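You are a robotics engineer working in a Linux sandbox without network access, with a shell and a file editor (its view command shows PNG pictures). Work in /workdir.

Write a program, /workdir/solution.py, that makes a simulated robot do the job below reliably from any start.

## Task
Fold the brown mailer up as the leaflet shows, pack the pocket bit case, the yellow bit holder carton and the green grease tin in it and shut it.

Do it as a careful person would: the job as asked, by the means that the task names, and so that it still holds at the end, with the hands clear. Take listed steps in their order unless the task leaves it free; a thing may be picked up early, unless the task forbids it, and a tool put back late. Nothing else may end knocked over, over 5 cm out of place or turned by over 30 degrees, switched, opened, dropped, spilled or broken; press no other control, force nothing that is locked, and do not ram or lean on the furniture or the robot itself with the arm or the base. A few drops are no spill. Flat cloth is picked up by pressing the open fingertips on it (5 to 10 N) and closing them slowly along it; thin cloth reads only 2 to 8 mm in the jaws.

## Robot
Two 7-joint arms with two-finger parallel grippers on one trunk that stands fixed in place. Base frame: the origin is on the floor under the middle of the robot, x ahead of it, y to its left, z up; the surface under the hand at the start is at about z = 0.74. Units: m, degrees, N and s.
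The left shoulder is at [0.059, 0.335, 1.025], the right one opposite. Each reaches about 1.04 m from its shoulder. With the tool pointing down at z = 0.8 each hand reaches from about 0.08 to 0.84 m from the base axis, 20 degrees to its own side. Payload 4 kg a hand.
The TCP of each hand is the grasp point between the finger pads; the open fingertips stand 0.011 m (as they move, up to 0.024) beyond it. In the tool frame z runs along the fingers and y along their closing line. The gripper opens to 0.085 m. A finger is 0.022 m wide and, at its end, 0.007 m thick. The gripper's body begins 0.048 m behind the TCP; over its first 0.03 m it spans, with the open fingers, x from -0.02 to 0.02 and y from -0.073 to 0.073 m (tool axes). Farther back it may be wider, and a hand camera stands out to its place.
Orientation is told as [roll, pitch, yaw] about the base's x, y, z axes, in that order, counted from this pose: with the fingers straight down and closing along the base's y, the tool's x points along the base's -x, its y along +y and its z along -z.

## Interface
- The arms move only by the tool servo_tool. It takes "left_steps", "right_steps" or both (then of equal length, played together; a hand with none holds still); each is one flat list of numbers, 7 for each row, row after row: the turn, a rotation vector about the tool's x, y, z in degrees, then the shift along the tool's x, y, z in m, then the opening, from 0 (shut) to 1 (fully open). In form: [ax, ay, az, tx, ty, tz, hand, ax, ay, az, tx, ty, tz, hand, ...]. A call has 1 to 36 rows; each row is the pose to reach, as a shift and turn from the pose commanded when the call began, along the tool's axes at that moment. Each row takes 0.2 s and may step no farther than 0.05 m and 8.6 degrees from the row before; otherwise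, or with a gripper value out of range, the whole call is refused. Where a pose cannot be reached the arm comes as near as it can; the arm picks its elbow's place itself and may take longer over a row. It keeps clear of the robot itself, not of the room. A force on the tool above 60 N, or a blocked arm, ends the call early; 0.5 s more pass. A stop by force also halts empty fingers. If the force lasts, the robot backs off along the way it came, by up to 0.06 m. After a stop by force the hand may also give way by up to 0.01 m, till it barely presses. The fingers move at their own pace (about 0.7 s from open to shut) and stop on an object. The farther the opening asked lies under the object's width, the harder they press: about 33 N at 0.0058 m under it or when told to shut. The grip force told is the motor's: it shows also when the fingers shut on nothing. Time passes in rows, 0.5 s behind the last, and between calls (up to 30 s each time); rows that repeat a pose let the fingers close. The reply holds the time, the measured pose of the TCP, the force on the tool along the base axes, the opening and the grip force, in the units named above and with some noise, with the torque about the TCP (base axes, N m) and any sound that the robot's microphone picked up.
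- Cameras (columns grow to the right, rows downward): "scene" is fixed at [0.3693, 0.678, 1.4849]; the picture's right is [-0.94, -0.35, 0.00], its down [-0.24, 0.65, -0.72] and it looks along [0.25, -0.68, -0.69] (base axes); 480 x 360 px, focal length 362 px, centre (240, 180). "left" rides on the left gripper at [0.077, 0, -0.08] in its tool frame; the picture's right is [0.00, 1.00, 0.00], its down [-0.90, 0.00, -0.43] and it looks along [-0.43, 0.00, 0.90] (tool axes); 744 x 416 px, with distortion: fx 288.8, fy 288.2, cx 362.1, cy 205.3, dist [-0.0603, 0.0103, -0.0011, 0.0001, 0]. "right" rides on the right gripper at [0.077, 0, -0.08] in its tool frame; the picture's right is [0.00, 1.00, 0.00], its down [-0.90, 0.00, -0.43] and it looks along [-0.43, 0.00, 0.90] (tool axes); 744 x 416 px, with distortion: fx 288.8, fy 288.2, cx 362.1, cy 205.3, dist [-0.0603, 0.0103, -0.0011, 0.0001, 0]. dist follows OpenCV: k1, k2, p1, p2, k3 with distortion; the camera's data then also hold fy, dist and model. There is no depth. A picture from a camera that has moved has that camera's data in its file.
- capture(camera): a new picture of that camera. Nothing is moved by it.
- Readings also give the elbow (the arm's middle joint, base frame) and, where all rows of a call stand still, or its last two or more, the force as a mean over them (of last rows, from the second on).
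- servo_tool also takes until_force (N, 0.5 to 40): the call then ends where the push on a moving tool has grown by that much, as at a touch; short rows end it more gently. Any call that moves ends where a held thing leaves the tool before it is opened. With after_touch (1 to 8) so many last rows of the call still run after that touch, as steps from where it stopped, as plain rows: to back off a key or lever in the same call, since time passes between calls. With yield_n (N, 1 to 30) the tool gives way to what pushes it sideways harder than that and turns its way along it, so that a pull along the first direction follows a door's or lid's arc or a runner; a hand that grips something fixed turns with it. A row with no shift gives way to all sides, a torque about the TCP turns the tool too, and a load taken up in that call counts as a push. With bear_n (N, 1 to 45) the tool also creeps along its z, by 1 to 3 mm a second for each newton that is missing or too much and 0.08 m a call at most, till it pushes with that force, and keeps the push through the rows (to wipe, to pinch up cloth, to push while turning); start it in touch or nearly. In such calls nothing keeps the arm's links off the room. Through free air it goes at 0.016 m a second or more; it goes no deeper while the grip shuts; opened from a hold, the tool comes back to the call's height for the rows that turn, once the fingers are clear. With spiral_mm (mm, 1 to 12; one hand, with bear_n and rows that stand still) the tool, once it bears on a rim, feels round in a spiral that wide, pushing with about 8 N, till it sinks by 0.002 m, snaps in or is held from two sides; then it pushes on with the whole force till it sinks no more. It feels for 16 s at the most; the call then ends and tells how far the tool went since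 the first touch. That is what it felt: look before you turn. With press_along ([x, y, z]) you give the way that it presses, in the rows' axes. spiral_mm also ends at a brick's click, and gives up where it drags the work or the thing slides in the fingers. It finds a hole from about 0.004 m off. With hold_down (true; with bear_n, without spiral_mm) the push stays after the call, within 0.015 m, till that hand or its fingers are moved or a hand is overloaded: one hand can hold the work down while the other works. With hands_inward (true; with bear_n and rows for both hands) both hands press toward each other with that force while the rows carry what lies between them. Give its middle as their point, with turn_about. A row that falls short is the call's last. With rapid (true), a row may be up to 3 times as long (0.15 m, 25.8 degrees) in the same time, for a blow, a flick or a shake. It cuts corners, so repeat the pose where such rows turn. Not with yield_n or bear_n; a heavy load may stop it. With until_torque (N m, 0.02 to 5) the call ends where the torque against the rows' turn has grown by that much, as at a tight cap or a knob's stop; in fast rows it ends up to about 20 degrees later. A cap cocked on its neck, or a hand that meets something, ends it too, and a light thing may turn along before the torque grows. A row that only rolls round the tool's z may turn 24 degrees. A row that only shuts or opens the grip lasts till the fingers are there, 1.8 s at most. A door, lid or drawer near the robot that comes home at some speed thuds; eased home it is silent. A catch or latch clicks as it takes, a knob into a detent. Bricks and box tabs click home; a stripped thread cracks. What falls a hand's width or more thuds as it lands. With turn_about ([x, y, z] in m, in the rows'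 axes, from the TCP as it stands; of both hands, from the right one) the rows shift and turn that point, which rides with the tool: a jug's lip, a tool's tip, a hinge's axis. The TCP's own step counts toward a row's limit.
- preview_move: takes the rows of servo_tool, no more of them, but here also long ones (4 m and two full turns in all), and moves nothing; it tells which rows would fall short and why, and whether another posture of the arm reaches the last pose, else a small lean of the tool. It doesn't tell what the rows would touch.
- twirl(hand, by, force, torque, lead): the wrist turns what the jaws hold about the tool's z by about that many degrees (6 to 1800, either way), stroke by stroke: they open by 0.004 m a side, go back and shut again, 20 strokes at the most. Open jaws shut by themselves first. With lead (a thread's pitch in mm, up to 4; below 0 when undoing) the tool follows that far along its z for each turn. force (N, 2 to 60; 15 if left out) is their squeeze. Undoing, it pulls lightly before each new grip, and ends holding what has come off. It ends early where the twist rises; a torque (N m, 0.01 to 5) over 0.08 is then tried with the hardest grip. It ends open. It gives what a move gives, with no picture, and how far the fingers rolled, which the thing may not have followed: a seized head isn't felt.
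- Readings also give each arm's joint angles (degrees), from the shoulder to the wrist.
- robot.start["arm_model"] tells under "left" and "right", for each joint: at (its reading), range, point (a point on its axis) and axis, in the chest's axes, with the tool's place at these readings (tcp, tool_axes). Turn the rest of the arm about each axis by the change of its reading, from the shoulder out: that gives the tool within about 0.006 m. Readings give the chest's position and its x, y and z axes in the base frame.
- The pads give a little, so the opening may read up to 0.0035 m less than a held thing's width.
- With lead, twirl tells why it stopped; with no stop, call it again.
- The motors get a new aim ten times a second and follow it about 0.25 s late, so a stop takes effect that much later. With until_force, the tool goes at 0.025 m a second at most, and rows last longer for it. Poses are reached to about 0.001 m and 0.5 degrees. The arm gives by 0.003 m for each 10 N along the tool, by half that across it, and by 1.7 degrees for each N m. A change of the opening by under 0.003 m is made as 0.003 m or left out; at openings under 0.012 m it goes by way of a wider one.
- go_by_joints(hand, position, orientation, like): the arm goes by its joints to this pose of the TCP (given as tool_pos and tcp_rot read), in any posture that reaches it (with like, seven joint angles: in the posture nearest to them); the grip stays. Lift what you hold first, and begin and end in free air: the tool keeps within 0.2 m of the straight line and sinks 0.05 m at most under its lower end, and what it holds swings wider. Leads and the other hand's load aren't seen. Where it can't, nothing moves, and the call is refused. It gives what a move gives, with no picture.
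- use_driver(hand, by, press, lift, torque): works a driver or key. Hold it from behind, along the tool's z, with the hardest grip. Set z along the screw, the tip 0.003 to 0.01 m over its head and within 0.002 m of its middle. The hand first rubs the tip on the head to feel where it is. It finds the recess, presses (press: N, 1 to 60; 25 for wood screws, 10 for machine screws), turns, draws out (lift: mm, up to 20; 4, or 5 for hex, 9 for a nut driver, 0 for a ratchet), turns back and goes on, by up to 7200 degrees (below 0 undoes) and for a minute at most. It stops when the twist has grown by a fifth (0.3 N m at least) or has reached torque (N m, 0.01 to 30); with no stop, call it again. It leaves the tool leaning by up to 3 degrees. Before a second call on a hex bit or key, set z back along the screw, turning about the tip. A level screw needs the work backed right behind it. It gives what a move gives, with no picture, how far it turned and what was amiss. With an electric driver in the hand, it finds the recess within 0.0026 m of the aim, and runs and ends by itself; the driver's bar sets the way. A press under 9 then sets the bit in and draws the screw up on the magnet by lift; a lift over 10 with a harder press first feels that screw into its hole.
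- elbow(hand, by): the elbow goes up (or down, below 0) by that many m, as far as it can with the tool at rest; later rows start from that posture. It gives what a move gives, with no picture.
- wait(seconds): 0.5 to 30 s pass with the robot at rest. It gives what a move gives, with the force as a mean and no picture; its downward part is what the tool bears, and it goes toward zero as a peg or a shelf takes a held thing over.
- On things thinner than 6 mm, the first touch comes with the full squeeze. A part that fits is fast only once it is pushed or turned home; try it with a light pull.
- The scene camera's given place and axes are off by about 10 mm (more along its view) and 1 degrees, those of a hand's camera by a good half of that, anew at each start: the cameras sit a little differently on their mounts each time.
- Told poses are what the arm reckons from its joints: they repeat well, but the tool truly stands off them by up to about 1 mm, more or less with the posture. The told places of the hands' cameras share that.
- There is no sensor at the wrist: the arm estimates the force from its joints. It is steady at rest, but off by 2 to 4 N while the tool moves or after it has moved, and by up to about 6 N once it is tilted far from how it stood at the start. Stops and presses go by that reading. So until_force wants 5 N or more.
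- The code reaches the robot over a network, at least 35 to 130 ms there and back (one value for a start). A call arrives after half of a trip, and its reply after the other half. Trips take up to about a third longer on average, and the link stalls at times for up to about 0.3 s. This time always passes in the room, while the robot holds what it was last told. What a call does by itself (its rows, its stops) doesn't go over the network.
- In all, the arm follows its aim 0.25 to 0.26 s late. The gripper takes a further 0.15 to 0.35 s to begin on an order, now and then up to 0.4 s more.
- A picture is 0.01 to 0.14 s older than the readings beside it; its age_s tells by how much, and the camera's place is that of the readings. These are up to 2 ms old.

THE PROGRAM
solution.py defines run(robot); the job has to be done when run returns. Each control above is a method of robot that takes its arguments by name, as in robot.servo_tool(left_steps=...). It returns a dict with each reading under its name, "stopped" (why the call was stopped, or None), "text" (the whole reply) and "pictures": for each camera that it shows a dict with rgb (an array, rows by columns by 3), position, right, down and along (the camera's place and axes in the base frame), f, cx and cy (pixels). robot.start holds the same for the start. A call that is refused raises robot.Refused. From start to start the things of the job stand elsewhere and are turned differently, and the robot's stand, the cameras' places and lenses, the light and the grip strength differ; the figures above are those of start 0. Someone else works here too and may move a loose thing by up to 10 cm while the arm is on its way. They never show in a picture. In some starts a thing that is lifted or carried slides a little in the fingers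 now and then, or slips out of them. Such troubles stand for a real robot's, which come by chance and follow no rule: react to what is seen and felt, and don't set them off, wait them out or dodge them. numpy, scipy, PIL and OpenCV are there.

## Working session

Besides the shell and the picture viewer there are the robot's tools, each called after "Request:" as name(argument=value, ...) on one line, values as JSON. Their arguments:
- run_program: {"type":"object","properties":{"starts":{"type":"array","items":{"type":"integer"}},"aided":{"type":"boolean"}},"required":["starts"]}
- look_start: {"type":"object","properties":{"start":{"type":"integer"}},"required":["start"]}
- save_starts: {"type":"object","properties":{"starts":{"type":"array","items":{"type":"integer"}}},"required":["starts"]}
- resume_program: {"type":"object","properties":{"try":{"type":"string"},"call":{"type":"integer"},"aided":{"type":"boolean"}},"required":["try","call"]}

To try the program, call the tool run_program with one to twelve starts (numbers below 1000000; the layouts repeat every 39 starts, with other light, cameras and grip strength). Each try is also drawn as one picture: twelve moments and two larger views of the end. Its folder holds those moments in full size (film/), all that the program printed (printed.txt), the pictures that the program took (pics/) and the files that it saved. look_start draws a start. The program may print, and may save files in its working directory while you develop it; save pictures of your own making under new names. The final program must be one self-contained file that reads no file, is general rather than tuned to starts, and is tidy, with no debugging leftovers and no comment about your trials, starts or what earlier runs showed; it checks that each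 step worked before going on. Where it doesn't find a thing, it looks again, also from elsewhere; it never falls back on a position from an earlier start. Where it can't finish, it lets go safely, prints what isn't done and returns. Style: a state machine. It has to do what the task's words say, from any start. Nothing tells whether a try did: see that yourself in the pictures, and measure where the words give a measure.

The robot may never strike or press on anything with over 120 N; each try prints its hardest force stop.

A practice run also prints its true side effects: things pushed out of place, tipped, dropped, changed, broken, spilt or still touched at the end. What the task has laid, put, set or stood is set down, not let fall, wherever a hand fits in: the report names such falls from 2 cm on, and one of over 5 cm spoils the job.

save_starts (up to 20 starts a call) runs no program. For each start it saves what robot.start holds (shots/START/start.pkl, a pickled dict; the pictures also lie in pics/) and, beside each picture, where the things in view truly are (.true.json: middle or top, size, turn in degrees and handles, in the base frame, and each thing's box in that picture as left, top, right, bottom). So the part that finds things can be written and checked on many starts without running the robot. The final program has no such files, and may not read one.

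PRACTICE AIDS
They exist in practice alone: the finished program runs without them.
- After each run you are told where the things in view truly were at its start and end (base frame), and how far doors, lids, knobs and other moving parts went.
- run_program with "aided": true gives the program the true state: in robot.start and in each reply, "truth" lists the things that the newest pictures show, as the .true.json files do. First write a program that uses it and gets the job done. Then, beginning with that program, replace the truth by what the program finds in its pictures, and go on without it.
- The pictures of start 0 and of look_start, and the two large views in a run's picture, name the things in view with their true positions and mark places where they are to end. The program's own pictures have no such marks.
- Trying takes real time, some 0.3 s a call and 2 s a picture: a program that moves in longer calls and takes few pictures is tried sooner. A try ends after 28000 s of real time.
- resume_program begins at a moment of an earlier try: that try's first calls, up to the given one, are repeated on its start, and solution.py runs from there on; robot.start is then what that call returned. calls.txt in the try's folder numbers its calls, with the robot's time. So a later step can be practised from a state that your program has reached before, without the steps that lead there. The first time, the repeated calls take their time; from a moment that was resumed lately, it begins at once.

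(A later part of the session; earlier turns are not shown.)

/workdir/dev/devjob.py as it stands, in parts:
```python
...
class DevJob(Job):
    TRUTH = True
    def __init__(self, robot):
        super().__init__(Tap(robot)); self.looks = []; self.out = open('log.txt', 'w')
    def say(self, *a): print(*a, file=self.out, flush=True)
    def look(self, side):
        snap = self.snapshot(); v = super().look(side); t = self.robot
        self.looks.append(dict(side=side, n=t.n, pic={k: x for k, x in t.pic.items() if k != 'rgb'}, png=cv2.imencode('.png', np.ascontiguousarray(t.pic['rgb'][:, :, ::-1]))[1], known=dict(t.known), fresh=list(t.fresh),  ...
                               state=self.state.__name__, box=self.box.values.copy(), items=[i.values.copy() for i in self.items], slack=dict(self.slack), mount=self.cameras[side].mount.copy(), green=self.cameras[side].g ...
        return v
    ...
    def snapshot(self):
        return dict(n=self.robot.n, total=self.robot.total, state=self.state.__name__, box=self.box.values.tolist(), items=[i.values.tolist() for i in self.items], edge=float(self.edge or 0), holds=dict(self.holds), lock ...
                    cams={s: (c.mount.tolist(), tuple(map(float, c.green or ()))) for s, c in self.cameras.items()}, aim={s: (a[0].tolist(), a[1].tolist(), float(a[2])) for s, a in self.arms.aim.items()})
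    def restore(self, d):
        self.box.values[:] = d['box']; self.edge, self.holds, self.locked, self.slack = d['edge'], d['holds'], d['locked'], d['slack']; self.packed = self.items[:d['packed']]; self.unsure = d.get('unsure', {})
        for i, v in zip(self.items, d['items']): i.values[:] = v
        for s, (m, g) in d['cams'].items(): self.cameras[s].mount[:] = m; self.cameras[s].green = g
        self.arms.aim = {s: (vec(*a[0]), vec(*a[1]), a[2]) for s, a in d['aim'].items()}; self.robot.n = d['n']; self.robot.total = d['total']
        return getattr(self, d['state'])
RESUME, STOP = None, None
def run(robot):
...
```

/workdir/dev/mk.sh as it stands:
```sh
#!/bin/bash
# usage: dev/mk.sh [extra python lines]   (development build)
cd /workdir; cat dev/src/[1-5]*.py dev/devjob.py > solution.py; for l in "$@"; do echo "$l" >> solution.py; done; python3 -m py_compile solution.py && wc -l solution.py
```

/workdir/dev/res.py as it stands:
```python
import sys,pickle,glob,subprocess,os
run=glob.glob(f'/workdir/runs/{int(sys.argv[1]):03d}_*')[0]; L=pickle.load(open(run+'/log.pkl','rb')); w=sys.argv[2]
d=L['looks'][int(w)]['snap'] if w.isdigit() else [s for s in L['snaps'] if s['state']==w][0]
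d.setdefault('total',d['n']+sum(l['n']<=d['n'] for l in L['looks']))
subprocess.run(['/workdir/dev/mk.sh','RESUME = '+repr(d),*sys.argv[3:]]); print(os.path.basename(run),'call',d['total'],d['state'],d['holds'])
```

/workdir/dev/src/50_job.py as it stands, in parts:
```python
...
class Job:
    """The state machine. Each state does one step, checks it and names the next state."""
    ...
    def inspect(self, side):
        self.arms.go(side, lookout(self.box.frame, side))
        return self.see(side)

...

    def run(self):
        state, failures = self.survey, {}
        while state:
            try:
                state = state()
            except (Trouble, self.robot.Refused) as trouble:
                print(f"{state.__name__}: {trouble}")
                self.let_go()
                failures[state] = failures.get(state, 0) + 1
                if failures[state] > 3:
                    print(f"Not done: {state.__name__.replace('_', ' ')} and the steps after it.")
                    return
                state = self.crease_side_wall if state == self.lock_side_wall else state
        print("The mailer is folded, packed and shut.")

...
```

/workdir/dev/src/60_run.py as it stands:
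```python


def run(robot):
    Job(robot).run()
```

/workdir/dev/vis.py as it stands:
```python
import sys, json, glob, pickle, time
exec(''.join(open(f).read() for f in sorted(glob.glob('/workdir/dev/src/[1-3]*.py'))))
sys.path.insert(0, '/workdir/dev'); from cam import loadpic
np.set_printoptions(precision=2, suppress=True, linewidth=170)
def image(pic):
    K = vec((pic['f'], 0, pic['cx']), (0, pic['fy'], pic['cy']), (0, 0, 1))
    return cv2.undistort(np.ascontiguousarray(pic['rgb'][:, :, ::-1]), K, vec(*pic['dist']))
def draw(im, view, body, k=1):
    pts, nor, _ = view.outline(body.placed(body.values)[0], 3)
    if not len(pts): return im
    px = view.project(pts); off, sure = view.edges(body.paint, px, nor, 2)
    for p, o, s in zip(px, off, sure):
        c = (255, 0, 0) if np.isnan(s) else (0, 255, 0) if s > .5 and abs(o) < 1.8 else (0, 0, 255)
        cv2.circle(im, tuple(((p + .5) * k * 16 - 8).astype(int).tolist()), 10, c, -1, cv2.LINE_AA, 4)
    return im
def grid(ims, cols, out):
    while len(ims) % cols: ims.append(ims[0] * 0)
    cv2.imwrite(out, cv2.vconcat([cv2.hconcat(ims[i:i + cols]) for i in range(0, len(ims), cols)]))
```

```bash
cd /workdir && python3 - <<'E'
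p='dev/devjob.py'; s=open(p).read()
i=s.index('RESUME, STOP = None, None')
s=s[:i]+'''RESUME, STOP, STRICT = None, None, False
class Halt(Exception): pass
def run(robot):
    import functools, inspect
    job = DevJob(robot); snaps = []; t0 = time.process_time()
    names = list(vars(Job)); names = names[names.index('survey'):]
    def wrap(f):
        @functools.wraps(f)
        def g():
            job.state = f
            snaps.append(job.snapshot()); job.say('==', f.__name__, 'n', job.robot.n, 't', job.arms.reply['t'], 'edge', job.edge)
            if f.__name__ == STOP: raise Halt
            try: return f()
            except (Trouble, robot.Refused) as e:
                w = [f'{x.name}:{x.lineno}' for x in traceback.extract_tb(e.__traceback__)[1:] if x.filename == g.__code__.co_filename]
                job.say('!! TROUBLE n', job.robot.n, str(e)[:300], w); print('n', job.robot.n, end=' ')
                if STRICT: print(str(e)[:200]); raise Halt
                raise
        return g
    for n in names:
        if inspect.isfunction(getattr(Job, n)) and len(inspect.signature(getattr(job, n)).parameters) == 0 and n != 'run': setattr(job, n, wrap(getattr(job, n)))
    if RESUME: job.first = job.restore(RESUME)
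    try: job.run(*([job.first] if RESUME else []))
    except Halt: print('HALT')
    except Exception as e: print('CRASH', job.state.__name__, 'n', job.robot.n, repr(e)[:300], [f'{f.name}:{f.lineno}' for f in traceback.extract_tb(e.__traceback__)[1:]])
    finally:
        pickle.dump(dict(looks=job.looks, calls=job.robot.calls, snaps=snaps), open('log.pkl', 'wb')); print('cpu', round(time.process_time() - t0))
'''
s=s.replace("job.run(*([job.first] if RESUME else []))","job.run(job.first if RESUME else job.survey)")
s=s.replace("TRUTH = True","TRUTH = False")
open(p,'w').write(s)
p='dev/src/50_job.py'; s=open(p).read()
s=s.replace('''    def run(self):
        state, failures = self.survey, {}
''','''    def run(self, state):
        failures = {}
''')
open(p,'w').write(s)
open('dev/src/60_run.py','w').write('''

def run(robot):
    job = Job(robot)
    job.run(job.survey)
''')
E
dev/mk.sh
```

```text
1219 solution.py
```

Request:
run_program(starts=[4,11,15,27], aided=true)

```text
start 4: the program ran to its end; ended at 122 s after 84 calls; force stops 0; side effects: none; picture: runs/051_start4/film.png
truly, at the start (base frame, m): brown mailer middle [0.613, 0.048, 0.741], turned 66.0 degrees; pocket bit case middle [0.52, 0.367, 0.748], turned -51.0 degrees; brown mailer inside top [0.609, 0.05, 0.743], turned 66.0 degrees; yellow bit holder carton middle [0.609, -0.33, 0.748], turned -135.0 degrees; green grease tin middle [0.738, -0.187, 0.748], turned 145.0 degrees; brown mailer left inner wall middle [0.535, -0.127, 0.741], turned to -0.0 degrees (shut 90.0, open 0.0); brown mailer right lid wing middle [0.51, 0.212, 0.741], turned to 0.0 degrees (shut 90.0, open 0.0); brown mailer left wall top middle [0.548, -0.098, 0.741], turned to -0.0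 degrees (shut 90.0, open 0.0); brown mailer right back ear middle [0.588, 0.187, 0.741], turned to 0.0 degrees (shut 90.0, open 0.0); brown mailer left outer wall middle [0.561, -0.069, 0.741], turned to -0.0 degrees (shut 90.0, open 0.0); brown mailer tuck flap middle [0.398, 0.143, 0.741], turned to -0.0 degrees (shut 90.0, open 0.0); brown mailer lid middle [0.467, 0.113, 0.741], turned to -0.0 degrees (shut 90.0, open 0.0); brown mailer left front ear middle [0.637, -0.091, 0.741], turned to -0.0 degrees (shut 90.0, open 0.0); brown mailer left back ear middle [0.493, -0.027, 0.741], turned to 0.0 degrees (shut 90.0, open 0.0); orange stubby screwdriver middle [0.529, -0.505, 0.753], turned 7.0 degrees; brown mailer back wall middle [0.539, 0.081, 0.741], turned to -0.0 degrees (shut 90.0, open 0.0)
truly, at the end (base frame, m): brown mailer middle [0.615, 0.051, 0.742], turned 65.0 degrees; pocket bit case middle [0.52, 0.367, 0.748], turned -51.0 degrees; brown mailer inside top [0.611, 0.053, 0.743], turned 65.0 degrees; yellow bit holder carton middle [0.609, -0.33, 0.748], turned -135.0 degrees; green grease tin middle [0.738, -0.187, 0.748], turned 145.0 degrees; orange stubby screwdriver middle [0.529, -0.505, 0.753], turned 7.0 degrees; brown mailer right lid wing middle [0.516, 0.216, 0.742], turned to 0.0 degrees (shut 90.0, open 0.0); blue screwdriver middle [0.67, -0.515, 0.753], turned 88.0 degrees; green stubby screwdriver middle [0.526, -0.625, 0.753], turned -5.0 degrees; brown mailer tuck flap middle [0.402, 0.15, 0.742], turned to -0.0 degrees (shut 90.0, open 0.0); brown mailer right back ear middle [0.593, 0.191, 0.742], turned to 0.0 degrees (shut 90.0, open 0.0); red screwdriver middle [0.675, -0.58, 0.753], turned 94.0 degrees; brown mailer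 lid middle [0.47, 0.118, 0.742], turned to 0.0 degrees (shut 90.0, open 0.0); brown mailer left inner wall middle [0.534, -0.123, 0.742], turned to -0.0 degrees (shut 90.0, open 0.0); brown mailer right inner wall middle [0.696, 0.224, 0.742], turned to 0.0 degrees (shut 90.0, open 0.0); brown mailer right wall top middle [0.682, 0.196, 0.742], turned to 0.0 degrees (shut 90.0, open 0.0)
truly, parts that move: brown mailer left inner wall turns from 90 (shut) to 0 (open) degrees: -0 at the start, -0 to -0 on the way, -0 at the end; brown mailer right lid wing turns from 90 (shut) to 0 (open) degrees: 0 at the start, 0 to 0 on the way, 0 at the end; brown mailer left wall top turns from 90 (shut) to 0 (open) degrees: -0 at the start, -0 to -0 on the way, -0 at the end; brown mailer right back ear turns from 90 (shut) to 0 (open) degrees: 0 at the start, 0 to 0 on the way, 0 at the end; brown mailer left outer wall turns from 90 (shut) to 0 (open) degrees: -0 at the start, -0 to -0 on the way, 0 at the end; brown mailer tuck flap turns from 90 (shut) to 0 (open) degrees: -0 at the start, -0 to -0 on the way, -0 at the end; brown mailer lid turns from 90 (shut) to 0 (open) degrees: -0 at the start, -0 to -0 on the way, 0 at the end; brown mailer left front ear turns from 90 (shut) to 0 (open) degrees: -0 at the start, -0 to -0 on the way, 0 at the end
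n 23 lift_back_wall: the mailer is not where it was, or not in the shape it should have
n 35 lift_back_wall: the mailer is not where it was, or not in the shape it should have
n 47 lift_back_wall: the mailer is not where it was, or not in the shape it should have
n 59 lift_back_wall: the mailer is not where it was, or not in the shape it should have
Not done: lift back wall and the steps after it.
cpu 5

start 11: the program ran to its end; ended at 426 s after 333 calls; force stops 0; side effects: none; picture: runs/051_start11/film.png
truly, at the start (base frame, m): brown mailer middle [0.566, -0.179, 0.741], turned -61.0 degrees; pocket bit case middle [0.524, 0.261, 0.748], turned -80.0 degrees; brown mailer inside top [0.57, -0.177, 0.743], turned -61.0 degrees; yellow bit holder carton middle [0.584, -0.463, 0.748], turned 142.0 degrees; green grease tin middle [0.777, -0.351, 0.748], turned -39.0 degrees; brown mailer left inner wall middle [0.473, -0.012, 0.741], turned to -0.0 degrees (shut 90.0, open 0.0); brown mailer left wall top middle [0.488, -0.04, 0.741], turned to -0.0 degrees (shut 90.0, open 0.0); brown mailer left front ear middle [0.44, -0.115, 0.741], turned to -0.0 degrees (shut 90.0, open 0.0); brown mailer left outer wall middle [0.504, -0.068, 0.741], turned to -0.0 degrees (shut 90.0, open 0.0); brown mailer left back ear middle [0.578, -0.038, 0.741], turned to 0.0 degrees (shut 90.0, open 0.0); orange stubby screwdriver middle [0.529, -0.605, 0.753], turned 7.0 degrees; brown mailer right front ear middle [0.554, -0.32, 0.741], turned to -0.0 degrees (shut 90.0, open 0.0); brown mailer front wall middle [0.496, -0.218, 0.741], turned to 0.0 degrees (shut 90.0, open 0.0); brown mailer left lid wing middle [0.653, -0.007, 0.741], turned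 to 0.0 degrees (shut 90.0, open 0.0); brown mailer right wall top middle [0.644, -0.319, 0.741], turned to -0.0 degrees (shut 90.0, open 0.0); brown mailer right inner wall middle [0.66, -0.346, 0.741], turned to -0.0 degrees (shut 90.0, open 0.0)
truly, at the end (base frame, m): brown mailer middle [0.44, -0.004, 0.742], turned -85.0 degrees; pocket bit case middle [0.606, 0.284, 0.748], turned -80.0 degrees; brown mailer inside top [0.444, -0.004, 0.743], turned -85.0 degrees; yellow bit holder carton middle [0.584, -0.463, 0.748], turned 142.0 degrees; green grease tin middle [0.777, -0.351, 0.748], turned -39.0 degrees; brown mailer right inner wall middle [0.459, -0.195, 0.742], turned to -0.0 degrees (shut 90.0, open 0.0); brown mailer left inner wall middle [0.422, 0.186, 0.742], turned to -0.0 degrees (shut 90.0, open 0.0); orange stubby screwdriver middle [0.529, -0.605, 0.753], turned 7.0 degrees; brown mailer right wall top middle [0.456, -0.163, 0.742], turned to -0.0 degrees (shut 90.0, open 0.0); brown mailer left wall top middle [0.425, 0.155, 0.742], turned to -0.0 degrees (shut 90.0, open 0.0); brown mailer right outer wall middle [0.452, -0.131, 0.742], turned to 0.0 degrees (shut 90.0, open 0.0); brown mailer left outer wall middle [0.428, 0.123, 0.742], turned to 0.0 degrees (shut 90.0, open 0.0); brown mailer right front ear middle [0.373, -0.129, 0.742], turned to 0.1 degrees (shut 90.0, open 0.0); brown mailer left back ear middle [0.508, 0.12, 0.742], turned to 0.1 degrees (shut 90.0, open 0.0); brown mailer right back ear middle [0.53, -0.114, 0.742], turned to 0.1 degrees (shut 90.0, open 0.0); blue screwdriver middle [0.67, -0.615, 0.753], turned 88.0 degrees
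truly, parts that move: brown mailer left inner wall turns from 90 (shut) to 0 (open) degrees: -0 at the start, -0 to -0 on the way, -0 at the end; brown mailer left wall top turns from 90 (shut) to 0 (open) degrees: -0 at the start, -0 to -0 on the way, -0 at the end; brown mailer left front ear turns from 90 (shut) to 0 (open) degrees: -0 at the start, -0 to -0 on the way, 0 at the end; brown mailer left outer wall turns from 90 (shut) to 0 (open) degrees: -0 at the start, -0 to -0 on the way, 0 at the end; brown mailer left back ear turns from 90 (shut) to 0 (open) degrees: 0 at the start, 0 to 0.1 on the way, 0.1 at the end; brown mailer right front ear turns from 90 (shut) to 0 (open) degrees: -0 at the start, -0 to 0.1 on the way, 0.1 at the end; brown mailer front wall turns from 90 (shut) to 0 (open) degrees: 0 at the start, 0 to 0.1 on the way, 0 at the end; brown mailer left lid wing turns from 90 (shut) to 0 (open) degrees: 0 at the start, 0 to 0 on the way, 0 at the end
n 77 lift_back_wall: the mailer does not slide into place
n 136 lift_back_wall: the mailer does not slide into place
n 195 lift_back_wall: the mailer does not slide into place
n 254 lift_back_wall: the mailer does not slide into place
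Not done: lift back wall and the steps after it.
cpu 8

start 15: the program ran to its end; ended at 675 s after 378 calls; force stops 0; side effects: none; picture: runs/051_start15/film.png
truly, at the start (base frame, m): brown mailer middle [0.477, -0.059, 0.741], turned -109.0 degrees; pocket bit case middle [0.637, 0.154, 0.748], turned -140.0 degrees; brown mailer inside top [0.481, -0.06, 0.743], turned -109.0 degrees; yellow bit holder carton middle [0.409, -0.379, 0.748], turned 91.0 degrees; green grease tin middle [0.761, -0.406, 0.748], turned -32.0 degrees; brown mailer left wall top middle [0.53, 0.092, 0.741], turned to 0.0 degrees (shut 90.0, open 0.0); brown mailer left outer wall middle [0.52, 0.061, 0.741], turned to -0.0 degrees (shut 90.0, open 0.0); brown mailer left inner wall middle [0.541, 0.121, 0.741], turned to 0.0 degrees (shut 90.0, open 0.0); brown mailer left back ear middle [0.591, 0.025, 0.742], turned to 0.0 degrees (shut 90.0, open 0.0); brown mailer left front ear middle [0.442, 0.078, 0.742], turned to -0.0 degrees (shut 90.0, open 0.0); brown mailer right inner wall middle [0.413, -0.239, 0.742], turned to 0.0 degrees (shut 90.0, open 0.0); brown mailer left lid wing middle [0.664, -0.01, 0.741], turned to 0.0 degrees (shut 90.0, open 0.0); brown mailer right wall top middle [0.424, -0.21, 0.742], turned to 0.0 degrees (shut 90.0, open 0.0); brown mailer back wall middle [0.553, -0.086, 0.741], turned to -0.0 degrees (shut 90.0, open 0.0); brown mailer front wall middle [0.401, -0.032, 0.742], turned to -0.0 degrees (shut 90.0, open 0.0); brown mailer right outer wall middle [0.434, -0.179, 0.742], turned to 0.0 degrees (shut 90.0, open 0.0)
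truly, at the end (base frame, m): brown mailer middle [0.502, 0.015, 0.741], turned -92.0 degrees; pocket bit case middle [0.496, 0.04, 0.751], turned -90.0 degrees; brown mailer inside top [0.506, 0.014, 0.743], turned -92.0 degrees; yellow bit holder carton middle [0.495, 0.016, 0.768], turned 90.0 degrees; green grease tin middle [0.496, -0.034, 0.751], turned -36.0 degrees; brown mailer right wall top middle [0.498, -0.081, 0.799], turned to 93.2 degrees (shut 90.0, open 0.0); brown mailer left wall top middle [0.506, 0.11, 0.799], turned to 92.0 degrees (shut 90.0, open 0.0); brown mailer right outer wall middle [0.498, -0.084, 0.771], turned to 89.5 degrees (shut 90.0, open 0.0); brown mailer left outer wall middle [0.506, 0.113, 0.771], turned to 89.5 degrees (shut 90.0, open 0.0); brown mailer right lid wing middle [0.5, -0.071, 0.776], turned to 93.1 degrees (shut 90.0, open 0.0); brown mailer right inner wall middle [0.498, -0.077, 0.771], turned to 86.1 degrees (shut 90.0, open 0.0); brown mailer left lid wing middle [0.506, 0.1, 0.776], turned to 93.1 degrees (shut 90.0, open 0.0); brown mailer left inner wall middle [0.505, 0.106, 0.771], turned to 87.3 degrees (shut 90.0, open 0.0); brown mailer right back ear middle [0.527, -0.082, 0.769], turned to 89.5 degrees (shut 90.0, open 0.0); brown mailer lid middle [0.502, 0.015, 0.797], turned to 91.5 degrees (shut 90.0, open 0.0); brown mailer front wall middle [0.45, 0.017, 0.77], turned to 89.3 degrees (shut 90.0, open 0.0)
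truly, parts that move: brown mailer left wall top turns from 90 (shut) to 0 (open) degrees: 0 at the start, 0 to 98.6 on the way, 92 at the end; brown mailer left outer wall turns from 90 (shut) to 0 (open) degrees: -0 at the start, -0 to 90.4 on the way, 89.5 at the end; brown mailer left inner wall turns from 90 (shut) to 0 (open) degrees: 0 at the start, 0 to 110 on the way, 87.3 at the end; brown mailer left back ear turns from 90 (shut) to 0 (open) degrees: 0 at the start, -1.3 to 136.6 on the way, 89.4 at the end; brown mailer left front ear turns from 90 (shut) to 0 (open) degrees: -0 at the start, -70 to 148.3 on the way, 89.4 at the end; brown mailer right inner wall turns from 90 (shut) to 0 (open) degrees: 0 at the start, 0 to 110 on the way, 86.1 at the end; brown mailer left lid wing turns from 90 (shut) to 0 (open) degrees: 0 at the start, -0.6 to 172 on the way, 93.1 at the end; brown mailer right wall top turns from 90 (shut) to 0 (open) degrees: 0 at the start, -0.6 to 98.1 on the way, 93.2 at the end
The mailer is folded, packed and shut.
cpu 9

start 27: the program ran to its end; ended at 855 s after 478 calls; force stops 0; side effects: none; picture: runs/051_start27/film.png
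truly, at the start (base frame, m): brown mailer middle [0.382, -0.081, 0.741], turned -91.0 degrees; pocket bit case middle [0.579, 0.225, 0.748], turned -9.0 degrees; brown mailer inside top [0.386, -0.081, 0.743], turned -91.0 degrees; yellow bit holder carton middle [0.512, -0.303, 0.748], turned -73.0 degrees; green grease tin middle [0.733, -0.273, 0.748], turned 128.0 degrees; brown mailer left lid wing middle [0.543, 0.025, 0.741], turned to 0.0 degrees (shut 90.0, open 0.0); brown mailer right back ear middle [0.459, -0.199, 0.741], turned to 0.0 degrees (shut 90.0, open 0.0); brown mailer right inner wall middle [0.379, -0.272, 0.741], turned to 0.0 degrees (shut 90.0, open 0.0); brown mailer right wall top middle [0.38, -0.241, 0.741], turned to -0.0 degrees (shut 90.0, open 0.0); brown mailer left back ear middle [0.463, 0.035, 0.741], turned to 0.0 degrees (shut 90.0, open 0.0); brown mailer right lid wing middle [0.54, -0.191, 0.741], turned to 0.0 degrees (shut 90.0, open 0.0); brown mailer right outer wall middle [0.38, -0.208, 0.741], turned to -0.0 degrees (shut 90.0, open 0.0); brown mailer lid middle [0.542, -0.083, 0.741], turned to -0.0 degrees (shut 90.0, open 0.0); brown mailer left wall top middle [0.385, 0.079, 0.741], turned to -0.0 degrees (shut 90.0, open 0.0); brown mailer left outer wall middle [0.384, 0.047, 0.741], turned to -0.0 degrees (shut 90.0, open 0.0); brown mailer left inner wall middle [0.385, 0.11, 0.741], turned to -0.0 degrees (shut 90.0, open 0.0)
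truly, at the end (base frame, m): brown mailer middle [0.504, -0.004, 0.741], turned -88.0 degrees; pocket bit case middle [0.495, 0.026, 0.751], turned -85.0 degrees; brown mailer inside top [0.508, -0.004, 0.743], turned -88.0 degrees; yellow bit holder carton middle [0.509, -0.379, 0.748], turned -73.0 degrees; green grease tin middle [0.5, -0.05, 0.751], turned 132.0 degrees; orange stubby screwdriver middle [0.429, -0.555, 0.753], turned 7.0 degrees; blue screwdriver middle [0.57, -0.565, 0.753], turned 88.0 degrees; brown mailer right lid wing middle [0.562, -0.11, 0.85], turned to 0.0 degrees (shut 90.0, open 0.0); brown mailer left lid wing middle [0.555, 0.106, 0.85], turned to 0.0 degrees (shut 90.0, open 0.0); brown mailer right wall top middle [0.507, -0.099, 0.799], turned to 93.0 degrees (shut 90.0, open 0.0); brown mailer left wall top middle [0.502, 0.091, 0.799], turned to 94.0 degrees (shut 90.0, open 0.0); red screwdriver middle [0.575, -0.63, 0.753], turned 94.0 degrees; brown mailer right outer wall middle [0.507, -0.102, 0.771], turned to 89.5 degrees (shut 90.0, open 0.0); brown mailer right inner wall middle [0.507, -0.095, 0.771], turned to 86.3 degrees (shut 90.0, open 0.0); brown mailer left outer wall middle [0.501, 0.095, 0.771], turned to 89.5 degrees (shut 90.0, open 0.0); green stubby screwdriver middle [0.426, -0.675, 0.753], turned -5.0 degrees
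truly, parts that move: brown mailer left lid wing turns from 90 (shut) to 0 (open) degrees: 0 at the start, 0 to 0.9 on the way, 0 at the end; brown mailer right back ear turns from 90 (shut) to 0 (open) degrees: 0 at the start, -3.5 to 143.4 on the way, 89.4 at the end; brown mailer right inner wall turns from 90 (shut) to 0 (open) degrees: 0 at the start, 0 to 109.6 on the way, 86.3 at the end; brown mailer right wall top turns from 90 (shut) to 0 (open) degrees: -0 at the start, -0.6 to 98.8 on the way, 93 at the end; brown mailer left back ear turns from 90 (shut) to 0 (open) degrees: 0 at the start, -1.2 to 142.7 on the way, 89.4 at the end; brown mailer right lid wing turns from 90 (shut) to 0 (open) degrees: 0 at the start, 0 to 0.1 on the way, 0 at the end; brown mailer right outer wall turns from 90 (shut) to 0 (open) degrees: -0 at the start, -0 to 90.4 on the way, 89.5 at the end; brown mailer lid turns from 90 (shut) to 0 (open) degrees: -0 at the start, -2.8 to 12.6 on the way, -1.3 at the end
n 121 fold_ears: the right front ear does not stay in
n 266 pack: the yellow bit holder carton has slipped out of the fingers
n 301 pack: the yellow bit holder carton is not to be seen
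n 334 pack: the yellow bit holder carton is not to be seen
n 367 pack: the yellow bit holder carton is not to be seen
Not done: pack and the steps after it.
cpu 13
```

```bash
cd /workdir; cat runs/051_start4/log.txt | cut -c1-220 | head -16; echo; cat runs/051_start11/log.txt | cut -c1-200 | head -34; echo; cat runs/051_start15/log.txt | cut -c1-200
```

```text
== survey n 0 t 0.0 edge None
mounts [ 2.7 -0.1  7.5 -0.7  0.4  0.2] [-0.6  1.4  9.1  0.4  0.3  0.1]
calib err [-0.2 -1.   0.1]
#9 n16 find purple at [520. 367.   8.] tilt 0 err [-0.3 -2.4  0.5] 0.4 pitch 0.0 
#9 n16 find green at [ 738. -187.    8.] tilt 0 err [-0.7 -0.1  0. ] 0.0 pitch -0.0 
#9 n16 find yellow at [ 609. -330.    8.] tilt 0 err [ 1.2 -1.5  0. ] 0.3 pitch 0.0 
== make_room n 16 t 39.5 edge 400.0
== lift_back_wall n 16 t 39.5 edge 400.0
#10 n18 lift_back_wall l  at 613 48 66 err 0.1 -0.3 0.1 |
#11 n23 lift_back_wall l LOST at 615 51 65 err -38.5 -27.7 -68.9 |
!! TROUBLE n 23 the mailer is not where it was, or not in the shape it should have ['lift_back_wall:871', 'drag:697', 'inspect:625', 'see:1158', 'see:621']
== lift_back_wall n 33 t 65.8 edge 400.0
#12 n35 lift_back_wall l LOST at 615 51 65 err -38.5 -27.7 -68.9 |
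!! TROUBLE n 35 the mailer is not where it was, or not in the shape it should have ['lift_back_wall:871', 'drag:688', 'see:1158', 'see:621']
== lift_back_wall n 45 t 85.2 edge 400.0
#13 n47 lift_back_wall l LOST at 615 51 65 err -38.5 -27.7 -68.9 |

== survey n 0 t 0.0 edge None
mounts [-0.8 -0.1  0.6  0.5 -0.8 -0.4] [ 4.1  2.7  1.5 -0.2  0.4  0.3]
calib err [-0.4  0.4  0.1]
#9 n16 find purple at [524. 261.   8.] tilt 0 err [-1.2 -0.4  0.5] 0.4 pitch -0.0 
#9 n16 find green at [ 777. -351.    8.] tilt 0 err [-4.2 -0.8  0. ] 0.0 pitch -0.0 
#9 n16 find yellow at [ 584. -463.    8.] tilt 0 err [-0.1 -0.8  0. ] -2.1 pitch 0.0 
== make_room n 16 t 53.2 edge 400.0
#10 n19 find purple at [524. 261.   8.] tilt 0 err [-0.8  0.1  0.5] 0.6 pitch -0.0 
#11 n23 measure True purple at [524. 260.  34.] tilt 0 err [-1.1  0.1 -0.3] 0.2 pitch -1.3 
#12 n24 measure True purple at [604. 284.  35.] tilt 0 err [-0.5  0.8 -1.3] 0.1 pitch -0.7 
== lift_back_wall n 28 t 73.6 edge 400.0
#13 n30 lift_back_wall r  at 566 -179 -61 err -0.1 -0.3 0.1 |
#14 n35 lift_back_wall r  at 440 -4 -81 err -1.4 0.1 0.1 |
#15 n37 lift_back_wall l  at 440 -4 -81 err -0.7 0.1 0.0 |
#16 n42 lift_back_wall l  at 440 -4 -81 err -1.3 0.4 -0.8 |
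#17 n44 lift_back_wall l  at 440 -4 -81 err -0.4 -0.0 -0.2 |
#18 n49 lift_back_wall l  at 441 -5 -81 err -1.1 1.5 -0.7 |
#19 n51 lift_back_wall l  at 441 -5 -81 err -0.5 0.5 -0.4 |
#20 n56 lift_back_wall l  at 441 -5 -81 err -1.6 1.5 -0.7 |
#21 n58 lift_back_wall l  at 441 -5 -81 err -1.1 0.7 -0.5 |
#22 n63 lift_back_wall l  at 441 -5 -81 err -1.3 1.5 -0.8 |
#23 n65 lift_back_wall l  at 441 -5 -81 err -0.6 1.1 -0.5 |
#24 n70 lift_back_wall l  at 441 -5 -82 err -1.9 1.7 0.3 |
#25 n72 lift_back_wall l  at 441 -5 -82 err -0.9 1.9 0.4 |
#26 n77 lift_back_wall l  at 441 -5 -82 err -1.4 1.3 0.2 |
!! TROUBLE n 77 the mailer does not slide into place ['lift_back_wall:871', 'drag:698']
== lift_back_wall n 87 t 168.0 edge 400.0
#27 n89 lift_back_wall l  at 441 -5 -82 err -0.8 0.7 0.4 |
#28 n94 lift_back_wall l  at 440 -5 -82 err -1.6 1.1 0.1 |
#29 n96 lift_back_wall l  at 440 -5 -82 err -1.0 0.2 0.2 |
#30 n101 lift_back_wall l  at 440 -5 -82 err -1.1 1.1 0.1 |
#31 n103 lift_back_wall l  at 440 -5 -82 err -0.7 0.1 0.2 |
#32 n108 lift_back_wall l  at 440 -5 -82 err -1.0 1.0 0.1 |
#33 n110 lift_back_wall l  at 440 -5 -82 err -0.3 0.7 0.1 |

== survey n 0 t 0.0 edge None
mounts [ 2.8 -0.8  8.7  0.5 -0.   0.2] [ 4.8 -0.2  1.5 -0.4  0.1 -0.4]
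calib err [-0.2  0.3 -0.5]
#9 n16 find purple at [637. 154.   8.] tilt 0 err [-0.   0.8  0.5] -0.1 pitch 0.0 
#9 n16 find green at [ 761. -406.    8.] tilt 0 err [-1.5  2.6  0. ] 0.0 pitch -0.0 
#9 n16 find yellow at [ 409. -379.    8.] tilt 0 err [-0.4  0.5  0. ] 0.1 pitch 0.0 
== make_room n 16 t 39.5 edge 350.0
#10 n19 find purple at [637. 154.   8.] tilt 0 err [0.9 1.9 0.5] -0.3 pitch 0.0 
#11 n23 measure True purple at [636. 156.  34.] tilt 0 err [-0.   1.5  0.1] -0.6 pitch 1.5 
#12 n24 measure True purple at [636. 220.  34.] tilt 0 err [-0.7  1.8 -0.3] -0.5 pitch 1.4 
== lift_back_wall n 28 t 62.9 edge 350.0
#13 n30 lift_back_wall r  at 477 -59 -109 err 0.1 -0.2 -0.5 |
#14 n36 lift_back_wall r  at 390 11 -94 err -0.2 -0.4 -0.3 |
#15 n38 lift_back_wall l  at 390 11 -94 err 0.8 0.4 -0.3 |
#16 n43 lift_back_wall l  at 389 3 -93 err -1.9 1.2 0.1 |
#17 n57 lift_back_wall r  at 428 4 -94 err -0.1 -0.5 -0.3 | B40-0
== crease_back_wall n 57 t 117.4 edge 350.0
#18 n66 crease_back_wall r  at 428 4 -94 err -0.0 0.1 -0.3 | B78-1
== fold_front_wall n 66 t 147.6 edge 350.0
#19 n77 fold_front_wall r  at 499 6 -92 err -0.6 0.1 0.1 | F94+0 lfe-39+1 rfe-39+0
== fold_ears n 77 t 185.4 edge 350.0
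#20 n78 fold_ears r  at 499 6 -92 err -0.6 0.5 0.1 |
#21 n82 fold_ears l  at 499 8 -91 err -1.4 1.1 -0.1 |
#22 n88 fold_ears l  at 499 8 -91 err -1.1 1.4 -0.4 | lbe76+4
#23 n89 fold_ears l  at 499 8 -91 err -1.2 1.2 -0.5 | T1+5
#24 n95 fold_ears l  at 499 7 -91 err -1.5 1.9 -0.5 | T1+6 lfe82-2 lw-0+5
#25 n99 fold_ears l  at 499 7 -91 err -1.4 2.1 -0.4 | T1+7 lw-0+5
#26 n103 fold_ears r  at 498 7 -92 err -0.0 0.5 0.1 | T1+5
#27 n109 fold_ears r  at 499 6 -92 err 0.0 0.7 0.1 | rbe77+3
#28 n110 fold_ears r  at 499 6 -92 err -0.0 0.5 0.1 |
#29 n116 fold_ears r  at 499 6 -92 err 0.1 0.5 0.2 | rfe82-2
== lift_flaps n 116 t 269.2 edge 350.0
#30 n117 lift_flaps r  at 499 6 -92 err 0.2 0.3 0.1 |
#31 n122 lift_flaps r  at 499 8 -91 err 0.0 0.7 -0.6 | ri24+1
#32 n126 lift_flaps r  at 499 8 -91 err 0.0 0.8 -0.5 |
#33 n130 lift_flaps l  at 500 9 -91 err -1.0 1.5 -0.5 |
#34 n135 lift_flaps l  at 500 9 -91 err -0.6 1.8 -0.5 | T1+4 li26-1
== crease_side_wall n 135 t 306.6 edge 350.0
#35 n136 crease_side_wall l  at 500 9 -91 err -1.0 2.1 -0.5 | T1+5 lbe76+4 lw-0+5
#36 n144 crease_side_wall r  at 499 9 -91 err 0.8 0.7 -0.4 | lbe76+4 lw-0+5
#37 n151 crease_side_wall r  at 498 9 -91 err 0.5 1.6 -0.6 | lbe76+4 lw0+4 rbe86-5 ro48-2 rt44-1 ri25-0
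== lock_side_wall n 151 t 345.4 edge 350.0
#38 n152 lock_side_wall r  at 498 9 -91 err 0.3 1.5 -0.5 | lbe76+4 lw0+4 rbe86-5
#39 n165 lock_side_wall r  at 497 9 -91 err 0.4 0.6 -0.6 | lbe76+4 lw0+4 ro90-2
== crease_side_wall n 165 t 375.3 edge 350.0
#40 n169 crease_side_wall r  at 497 9 -91 err 0.2 0.4 -0.8 | lbe76+4
#41 n173 crease_side_wall l  at 498 12 -92 err -0.2 2.8 0.3 | lbe76+4
#42 n180 crease_side_wall l  at 498 13 -92 err -1.0 1.9 0.4 | lfe89-9 lbe89-9 lo48-1 lt46+4 li28-2
== lock_side_wall n 180 t 410.6 edge 350.0
#43 n181 lock_side_wall l  at 498 13 -92 err -1.1 2.4 0.4 | lfe89-9 lbe89-9
#44 n194 lock_side_wall l  at 498 13 -92 err -1.0 1.8 0.6 | lo90-1
== pack n 194 t 439.3 edge 350.0
#45 n200 find purple at [637. 221.   8.] tilt 0 err [0.  1.1 0.5] -0.3 pitch 0.0 
#46 n204 measure True purple at [636. 222.  34.] tilt 0 err [ 0.5  1.8 -1.2] -0.1 pitch 0.9 
#47 n205 pack r  at 498 12 -92 err 0.4 0.8 -0.1 |
#48 n206 measure True purple at [460. 212.  86.] tilt 0 err [-0.6  2.2 -1.6] -0.0 pitch -0.0 
#49 n207 measure True purple at [483.  40.  85.] tilt 0 err [-1.6  1.4 -2.1] -0.1 pitch 0.2 
#50 n211 measure True purple at [493.  40.  11.] tilt 0 err [-0.2  1.1 -1.3] -0.1 pitch -0.0 
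#51 n213 pack l  at 499 13 -93 err -0.1 1.1 0.6 |
#52 n216 find green at [ 710. -429.    8.] tilt 0 err [3.3 2.3 0. ] 0.0 pitch -0.0 
#53 n217 find green at [ 670. -446.    8.] tilt 0 err [1. 1. 0.] 0.0 pitch -0.0 
#54 n218 find green at [ 670. -446.    8.] tilt 0 err [0.8 1.2 0. ] 0.0 pitch -0.0 
#55 n222 measure True green at [ 670. -446.   34.] tilt 0 err [ 0.9  0.9 -1.4] 0.0 pitch -0.1 
#56 n223 pack l  at 499 13 -93 err -0.3 1.2 0.5 |
#57 n224 measure True green at [ 445. -183.   86.] tilt 0 err [ 0.7 -0.1 -1.5] 0.0 pitch -0.4 
#58 n225 measure True green at [480. -36.  84.] tilt 0 err [ 1.3  0.3 -1. ] 0.0 pitch 0.5 
#59 n229 measure True green at [489. -36.  11.] tilt 0 err [ 0.4 -0.9  0.8] 0.0 pitch 0.0 
#60 n231 pack r  at 498 12 -92 err 0.1 0.7 -0.9 |
#61 n234 find yellow at [ 409. -379.    8.] tilt 0 err [ 0.6 -1.1  0. ] -0.2 pitch 0.0 
#62 n238 measure True yellow at [ 409. -378.   33.] tilt 0 err [ 0.6 -1.  -0.3] -0.1 pitch 1.2 
#63 n239 pack l  at 498 12 -92 err -1.0 1.7 -0.3 |
#64 n240 measure True yellow at [ 443. -182.   84.] tilt 0 err [ 1.3 -0.7 -0.5] -0.1 pitch 1.2 
#65 n241 measure True yellow at [480.  16.  82.] tilt 0 err [ 1.3  0.6 -0.5] -0.2 pitch 0.2 
#66 n245 measure True yellow at [490.  16.  28.] tilt 0 err [ 1.3 -0.2 -0.1] -0.5 pitch -0.0 
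#67 n247 pack r  at 498 12 -92 err 0.2 0.5 -0.9 |
== fold_tuck n 247 t 538.0 edge 350.0
#68 n248 fold_tuck l  at 498 12 -92 err -1.1 1.7 -0.3 |
#69 n252 fold_tuck r  at 499 13 -92 err 0.2 0.7 -0.4 |
#70 n260 fold_tuck r  at 500 12 -92 err -0.4 0.9 -0.0 | T61-0
== fold_wings n 260 t 574.5 edge 350.0
#71 n261 fold_wings r  at 499 13 -92 err 0.5 0.1 -0.1 |
#72 n266 fold_wings r  at 500 14 -92 err -0.7 0.7 0.2 | rw93+0
#73 n270 fold_wings r  at 500 14 -92 err 0.1 0.0 0.1 |
#74 n274 fold_wings l  at 501 15 -92 err -0.5 1.2 0.0 |
#75 n279 fold_wings l  at 502 15 -92 err -1.3 0.9 -0.0 | lw93+0 rw93+4
== shut_lid n 279 t 622.7 edge 350.0
#76 n283 shut_lid l  at 502 15 -92 err -1.2 1.3 -0.0 | rw93+4
#77 n286 shut_lid r  at 502 15 -92 err 0.5 0.0 -0.3 | rw93+4
#78 n299 shut_lid r  at 502 15 -92 err -0.4 0.3 -0.5 | L92+1
```

```bash
cd /workdir; cat runs/051_start27/log.txt | cut -c1-200 | awk 'NR<14 || /TROUBLE|==|LOST|yellow|fold_ears/' | head -70; python3 dev/calls.py 51 0 0 >/dev/null 2>&1; sed -i 's|run=glob.glob(f./workdir/runs/{int(sys.argv\[1\]):03d}_\*.)\[0\]|run=glob.glob("/workdir/runs/%03d_start%s" % (int(sys.argv[1].split("_")[0]), (sys.argv[1].split("_")+["*"])[1]))[0]|' dev/calls.py dev/res.py; sed -i 's|^run=glob.glob(.*)\[0\]; L=|run=glob.glob("/workdir/runs/%03d_start%s" % (int(sys.argv[1].split("_")[0]), (sys.argv[1].split("_")+["*"])[1]))[0]; L=|' dev/show.py; grep -n "^run=" dev/*.py | cut -c1-150
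```

```text
== survey n 0 t 0.0 edge None
mounts [ -1.5   2.1 -10.2  -0.   -0.   -0.3] [ 3.3  5.7 -3.4  0.8  0.8  0.4]
calib err [ 0.2 -1.1  0.4]
#9 n16 find purple at [579. 225.   8.] tilt 0 err [-2.9 -1.5  0.5] 0.2 pitch -0.0 
#9 n16 find green at [ 733. -273.    8.] tilt 0 err [-0.   2.1  0. ] 0.0 pitch -0.0 
#9 n16 find yellow at [ 512. -303.    8.] tilt 0 err [ 1.7 -0.6  0. ] 0.3 pitch 0.0 
== make_room n 16 t 40.2 edge 298.0
#10 n19 find purple at [579. 225.   8.] tilt 0 err [-2.9  0.5  0.5] 0.1 pitch -0.0 
#11 n23 measure True purple at [579. 225.  36.] tilt 0 err [ 0.1  0.3 -2.1] 0.0 pitch -1.3 
#12 n24 measure True purple at [630. 233.  35.] tilt 0 err [-0.4 -0.5 -1.5] 0.1 pitch -1.1 
#13 n31 find yellow at [ 512. -303.    8.] tilt 0 err [ 1.1 -3.9  0. ] -0.2 pitch 0.0 
#14 n35 measure True yellow at [ 511. -302.   33.] tilt 0 err [ 1.1 -3.3  0.3] 0.1 pitch 0.5 
#15 n36 measure True yellow at [ 511. -380.   33.] tilt 0 err [ 1.  -2.8  0.4] 0.0 pitch 1.1 
== lift_back_wall n 40 t 84.5 edge 298.0
== crease_back_wall n 62 t 125.8 edge 298.0
== fold_front_wall n 71 t 156.3 edge 298.0
== fold_ears n 82 t 194.9 edge 298.0
#21 n83 fold_ears r  at 495 6 -88 err 0.7 -1.1 0.1 |
#22 n87 fold_ears l  at 495 7 -87 err -1.0 0.1 0.1 |
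#23 n93 fold_ears l  at 495 7 -87 err -1.0 0.0 -0.1 | lbe81-1
#24 n94 fold_ears l  at 495 7 -87 err -1.0 0.2 -0.0 |
#25 n100 fold_ears l  at 497 6 -88 err -1.0 -0.3 0.5 | lfe85-5
#26 n104 fold_ears l  at 497 6 -88 err -0.8 0.1 0.5 | lfe85-5
#27 n108 fold_ears r  at 498 6 -87 err 0.8 -0.7 -0.4 | lfe85-5
#28 n114 fold_ears r  at 498 6 -88 err 0.4 -1.3 0.7 | lfe85-5 rbe81-1
#29 n115 fold_ears r  at 498 6 -88 err 0.9 -1.4 0.7 | lfe85-5
#30 n121 fold_ears r  at 498 6 -87 err 2.0 -1.6 -0.2 | lfe85-5 rfe-42-0
!! TROUBLE n 121 the right front ear does not stay in ['fold_ears:940', 'require:587']
== fold_ears n 131 t 298.9 edge 298.0
#31 n132 fold_ears l  at 498 6 -87 err 0.5 -0.5 -0.0 | lfe85-5
#32 n136 fold_ears r  at 501 6 -87 err 0.9 -0.5 0.2 | lfe85-5
#33 n142 fold_ears r  at 502 8 -87 err 1.5 -1.1 0.5 | lfe85-5 rfe84-4
== lift_flaps n 142 t 324.2 edge 298.0
== crease_side_wall n 161 t 363.3 edge 298.0
== lock_side_wall n 177 t 402.6 edge 298.0
== crease_side_wall n 191 t 432.2 edge 298.0
== lock_side_wall n 206 t 468.6 edge 298.0
== pack n 221 t 500.1 edge 298.0
#63 n259 find yellow at [ 511. -379.    8.] tilt 0 err [ 1.1 -4.9  0. ] -0.1 pitch 0.0 
#64 n263 measure True yellow at [ 509. -379.   33.] tilt 0 err [ 1.4 -3.9 -0.2] 0.0 pitch 0.2 
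#66 n265 measure True yellow at [ 472. -194.   84.] tilt 0 err [ 1.1 -3.6 -0.5] 0.3 pitch 0.2 
#67 n266 measure False yellow at [483.   7.  83.] tilt 0 err [ 0.4 -2.2 -0.9] 0.4 pitch -2.0 
!! TROUBLE n 266 the yellow bit holder carton has slipped out of the fingers ['pack:1040', 'carry:763', 'require:587']
== pack n 278 t 618.2 edge 298.0
!! TROUBLE n 301 the yellow bit holder carton is not to be seen ['pack:1030', 'pick:741', 'find:1176', 'find:638', 'require:587']
== pack n 311 t 697.1 edge 298.0
!! TROUBLE n 334 the yellow bit holder carton is not to be seen ['pack:1030', 'pick:741', 'find:1176', 'find:638', 'require:587']
== pack n 344 t 776.5 edge 298.0
!! TROUBLE n 367 the yellow bit holder carton is not to be seen ['pack:1030', 'pick:741', 'find:1176', 'find:638', 'require:587']
dev/calls.py:5:run=glob.glob("/workdir/runs/%03d_start%s" % (int(sys.argv[1].split("_")[0]), (sys.argv[1].split("_")+["*"])[1]))[0]; L=pickle.load(ope
dev/res.py:2:run=glob.glob("/workdir/runs/%03d_start%s" % (int(sys.argv[1].split("_")[0]), (sys.argv[1].split("_")+["*"])[1]))[0]; L=pickle.load(open(
dev/show.py:4:run=glob.glob("/workdir/runs/%03d_start%s" % (int(sys.argv[1].split("_")[0]), (sys.argv[1].split("_")+["*"])[1]))[0]; L=pickle.load(open
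```

```bash
cd /workdir && python3 dev/calls.py 51_27 109 121 | cut -c1-150; python3 dev/show.py 51_27 29 30 63 67
```

```text
109 t252 fold_:934 r[181 79 40] g0.0 F[0 0 3] m 498 6 -87 t0 
110 t257 fold_:935 r[70 25 18] g0.0 F[3 -2 2] m 498 6 -88 t0 rbe143
111 t259 fold_:936 m 498 6 -88 t0 
112 t262 fold_:937 r[125 32 19] g0.0 F[-1 0 2] m 498 6 -88 t0 rbe81
113 t263 fold_:938 r[174 33 69] g0.0 F[1 0 1] m 498 6 -88 t0 
114 t265 inspe:624 r[213 -51 184] g39.9 F[-1 -1 1] m 498 6 -88 t0 
115 t266 inspe:624 r[214 -52 184] g39.9 F[0 1 2] m 498 6 -88 t0 
116 t268 fold_:934 r[183 -102 39] g0.0 F[2 -1 2] m 498 6 -88 t0 
117 t274 fold_:935 r[71 -22 18] g0.0 F[2 0 3] m 498 6 -87 t0 
118 t276 fold_:936 m 498 6 -87 t0 
119 t279 fold_:937 r[125 -29 19] g0.0 F[-1 0 0] m 498 6 -87 t0 
120 t280 fold_:938 r[176 -28 69] g0.0 F[-1 -1 0] m 498 6 -87 t0 
121 t282 inspe:624 r[214 -55 185] g39.9 F[-1 -2 0] m 498 6 -87 t0 
```

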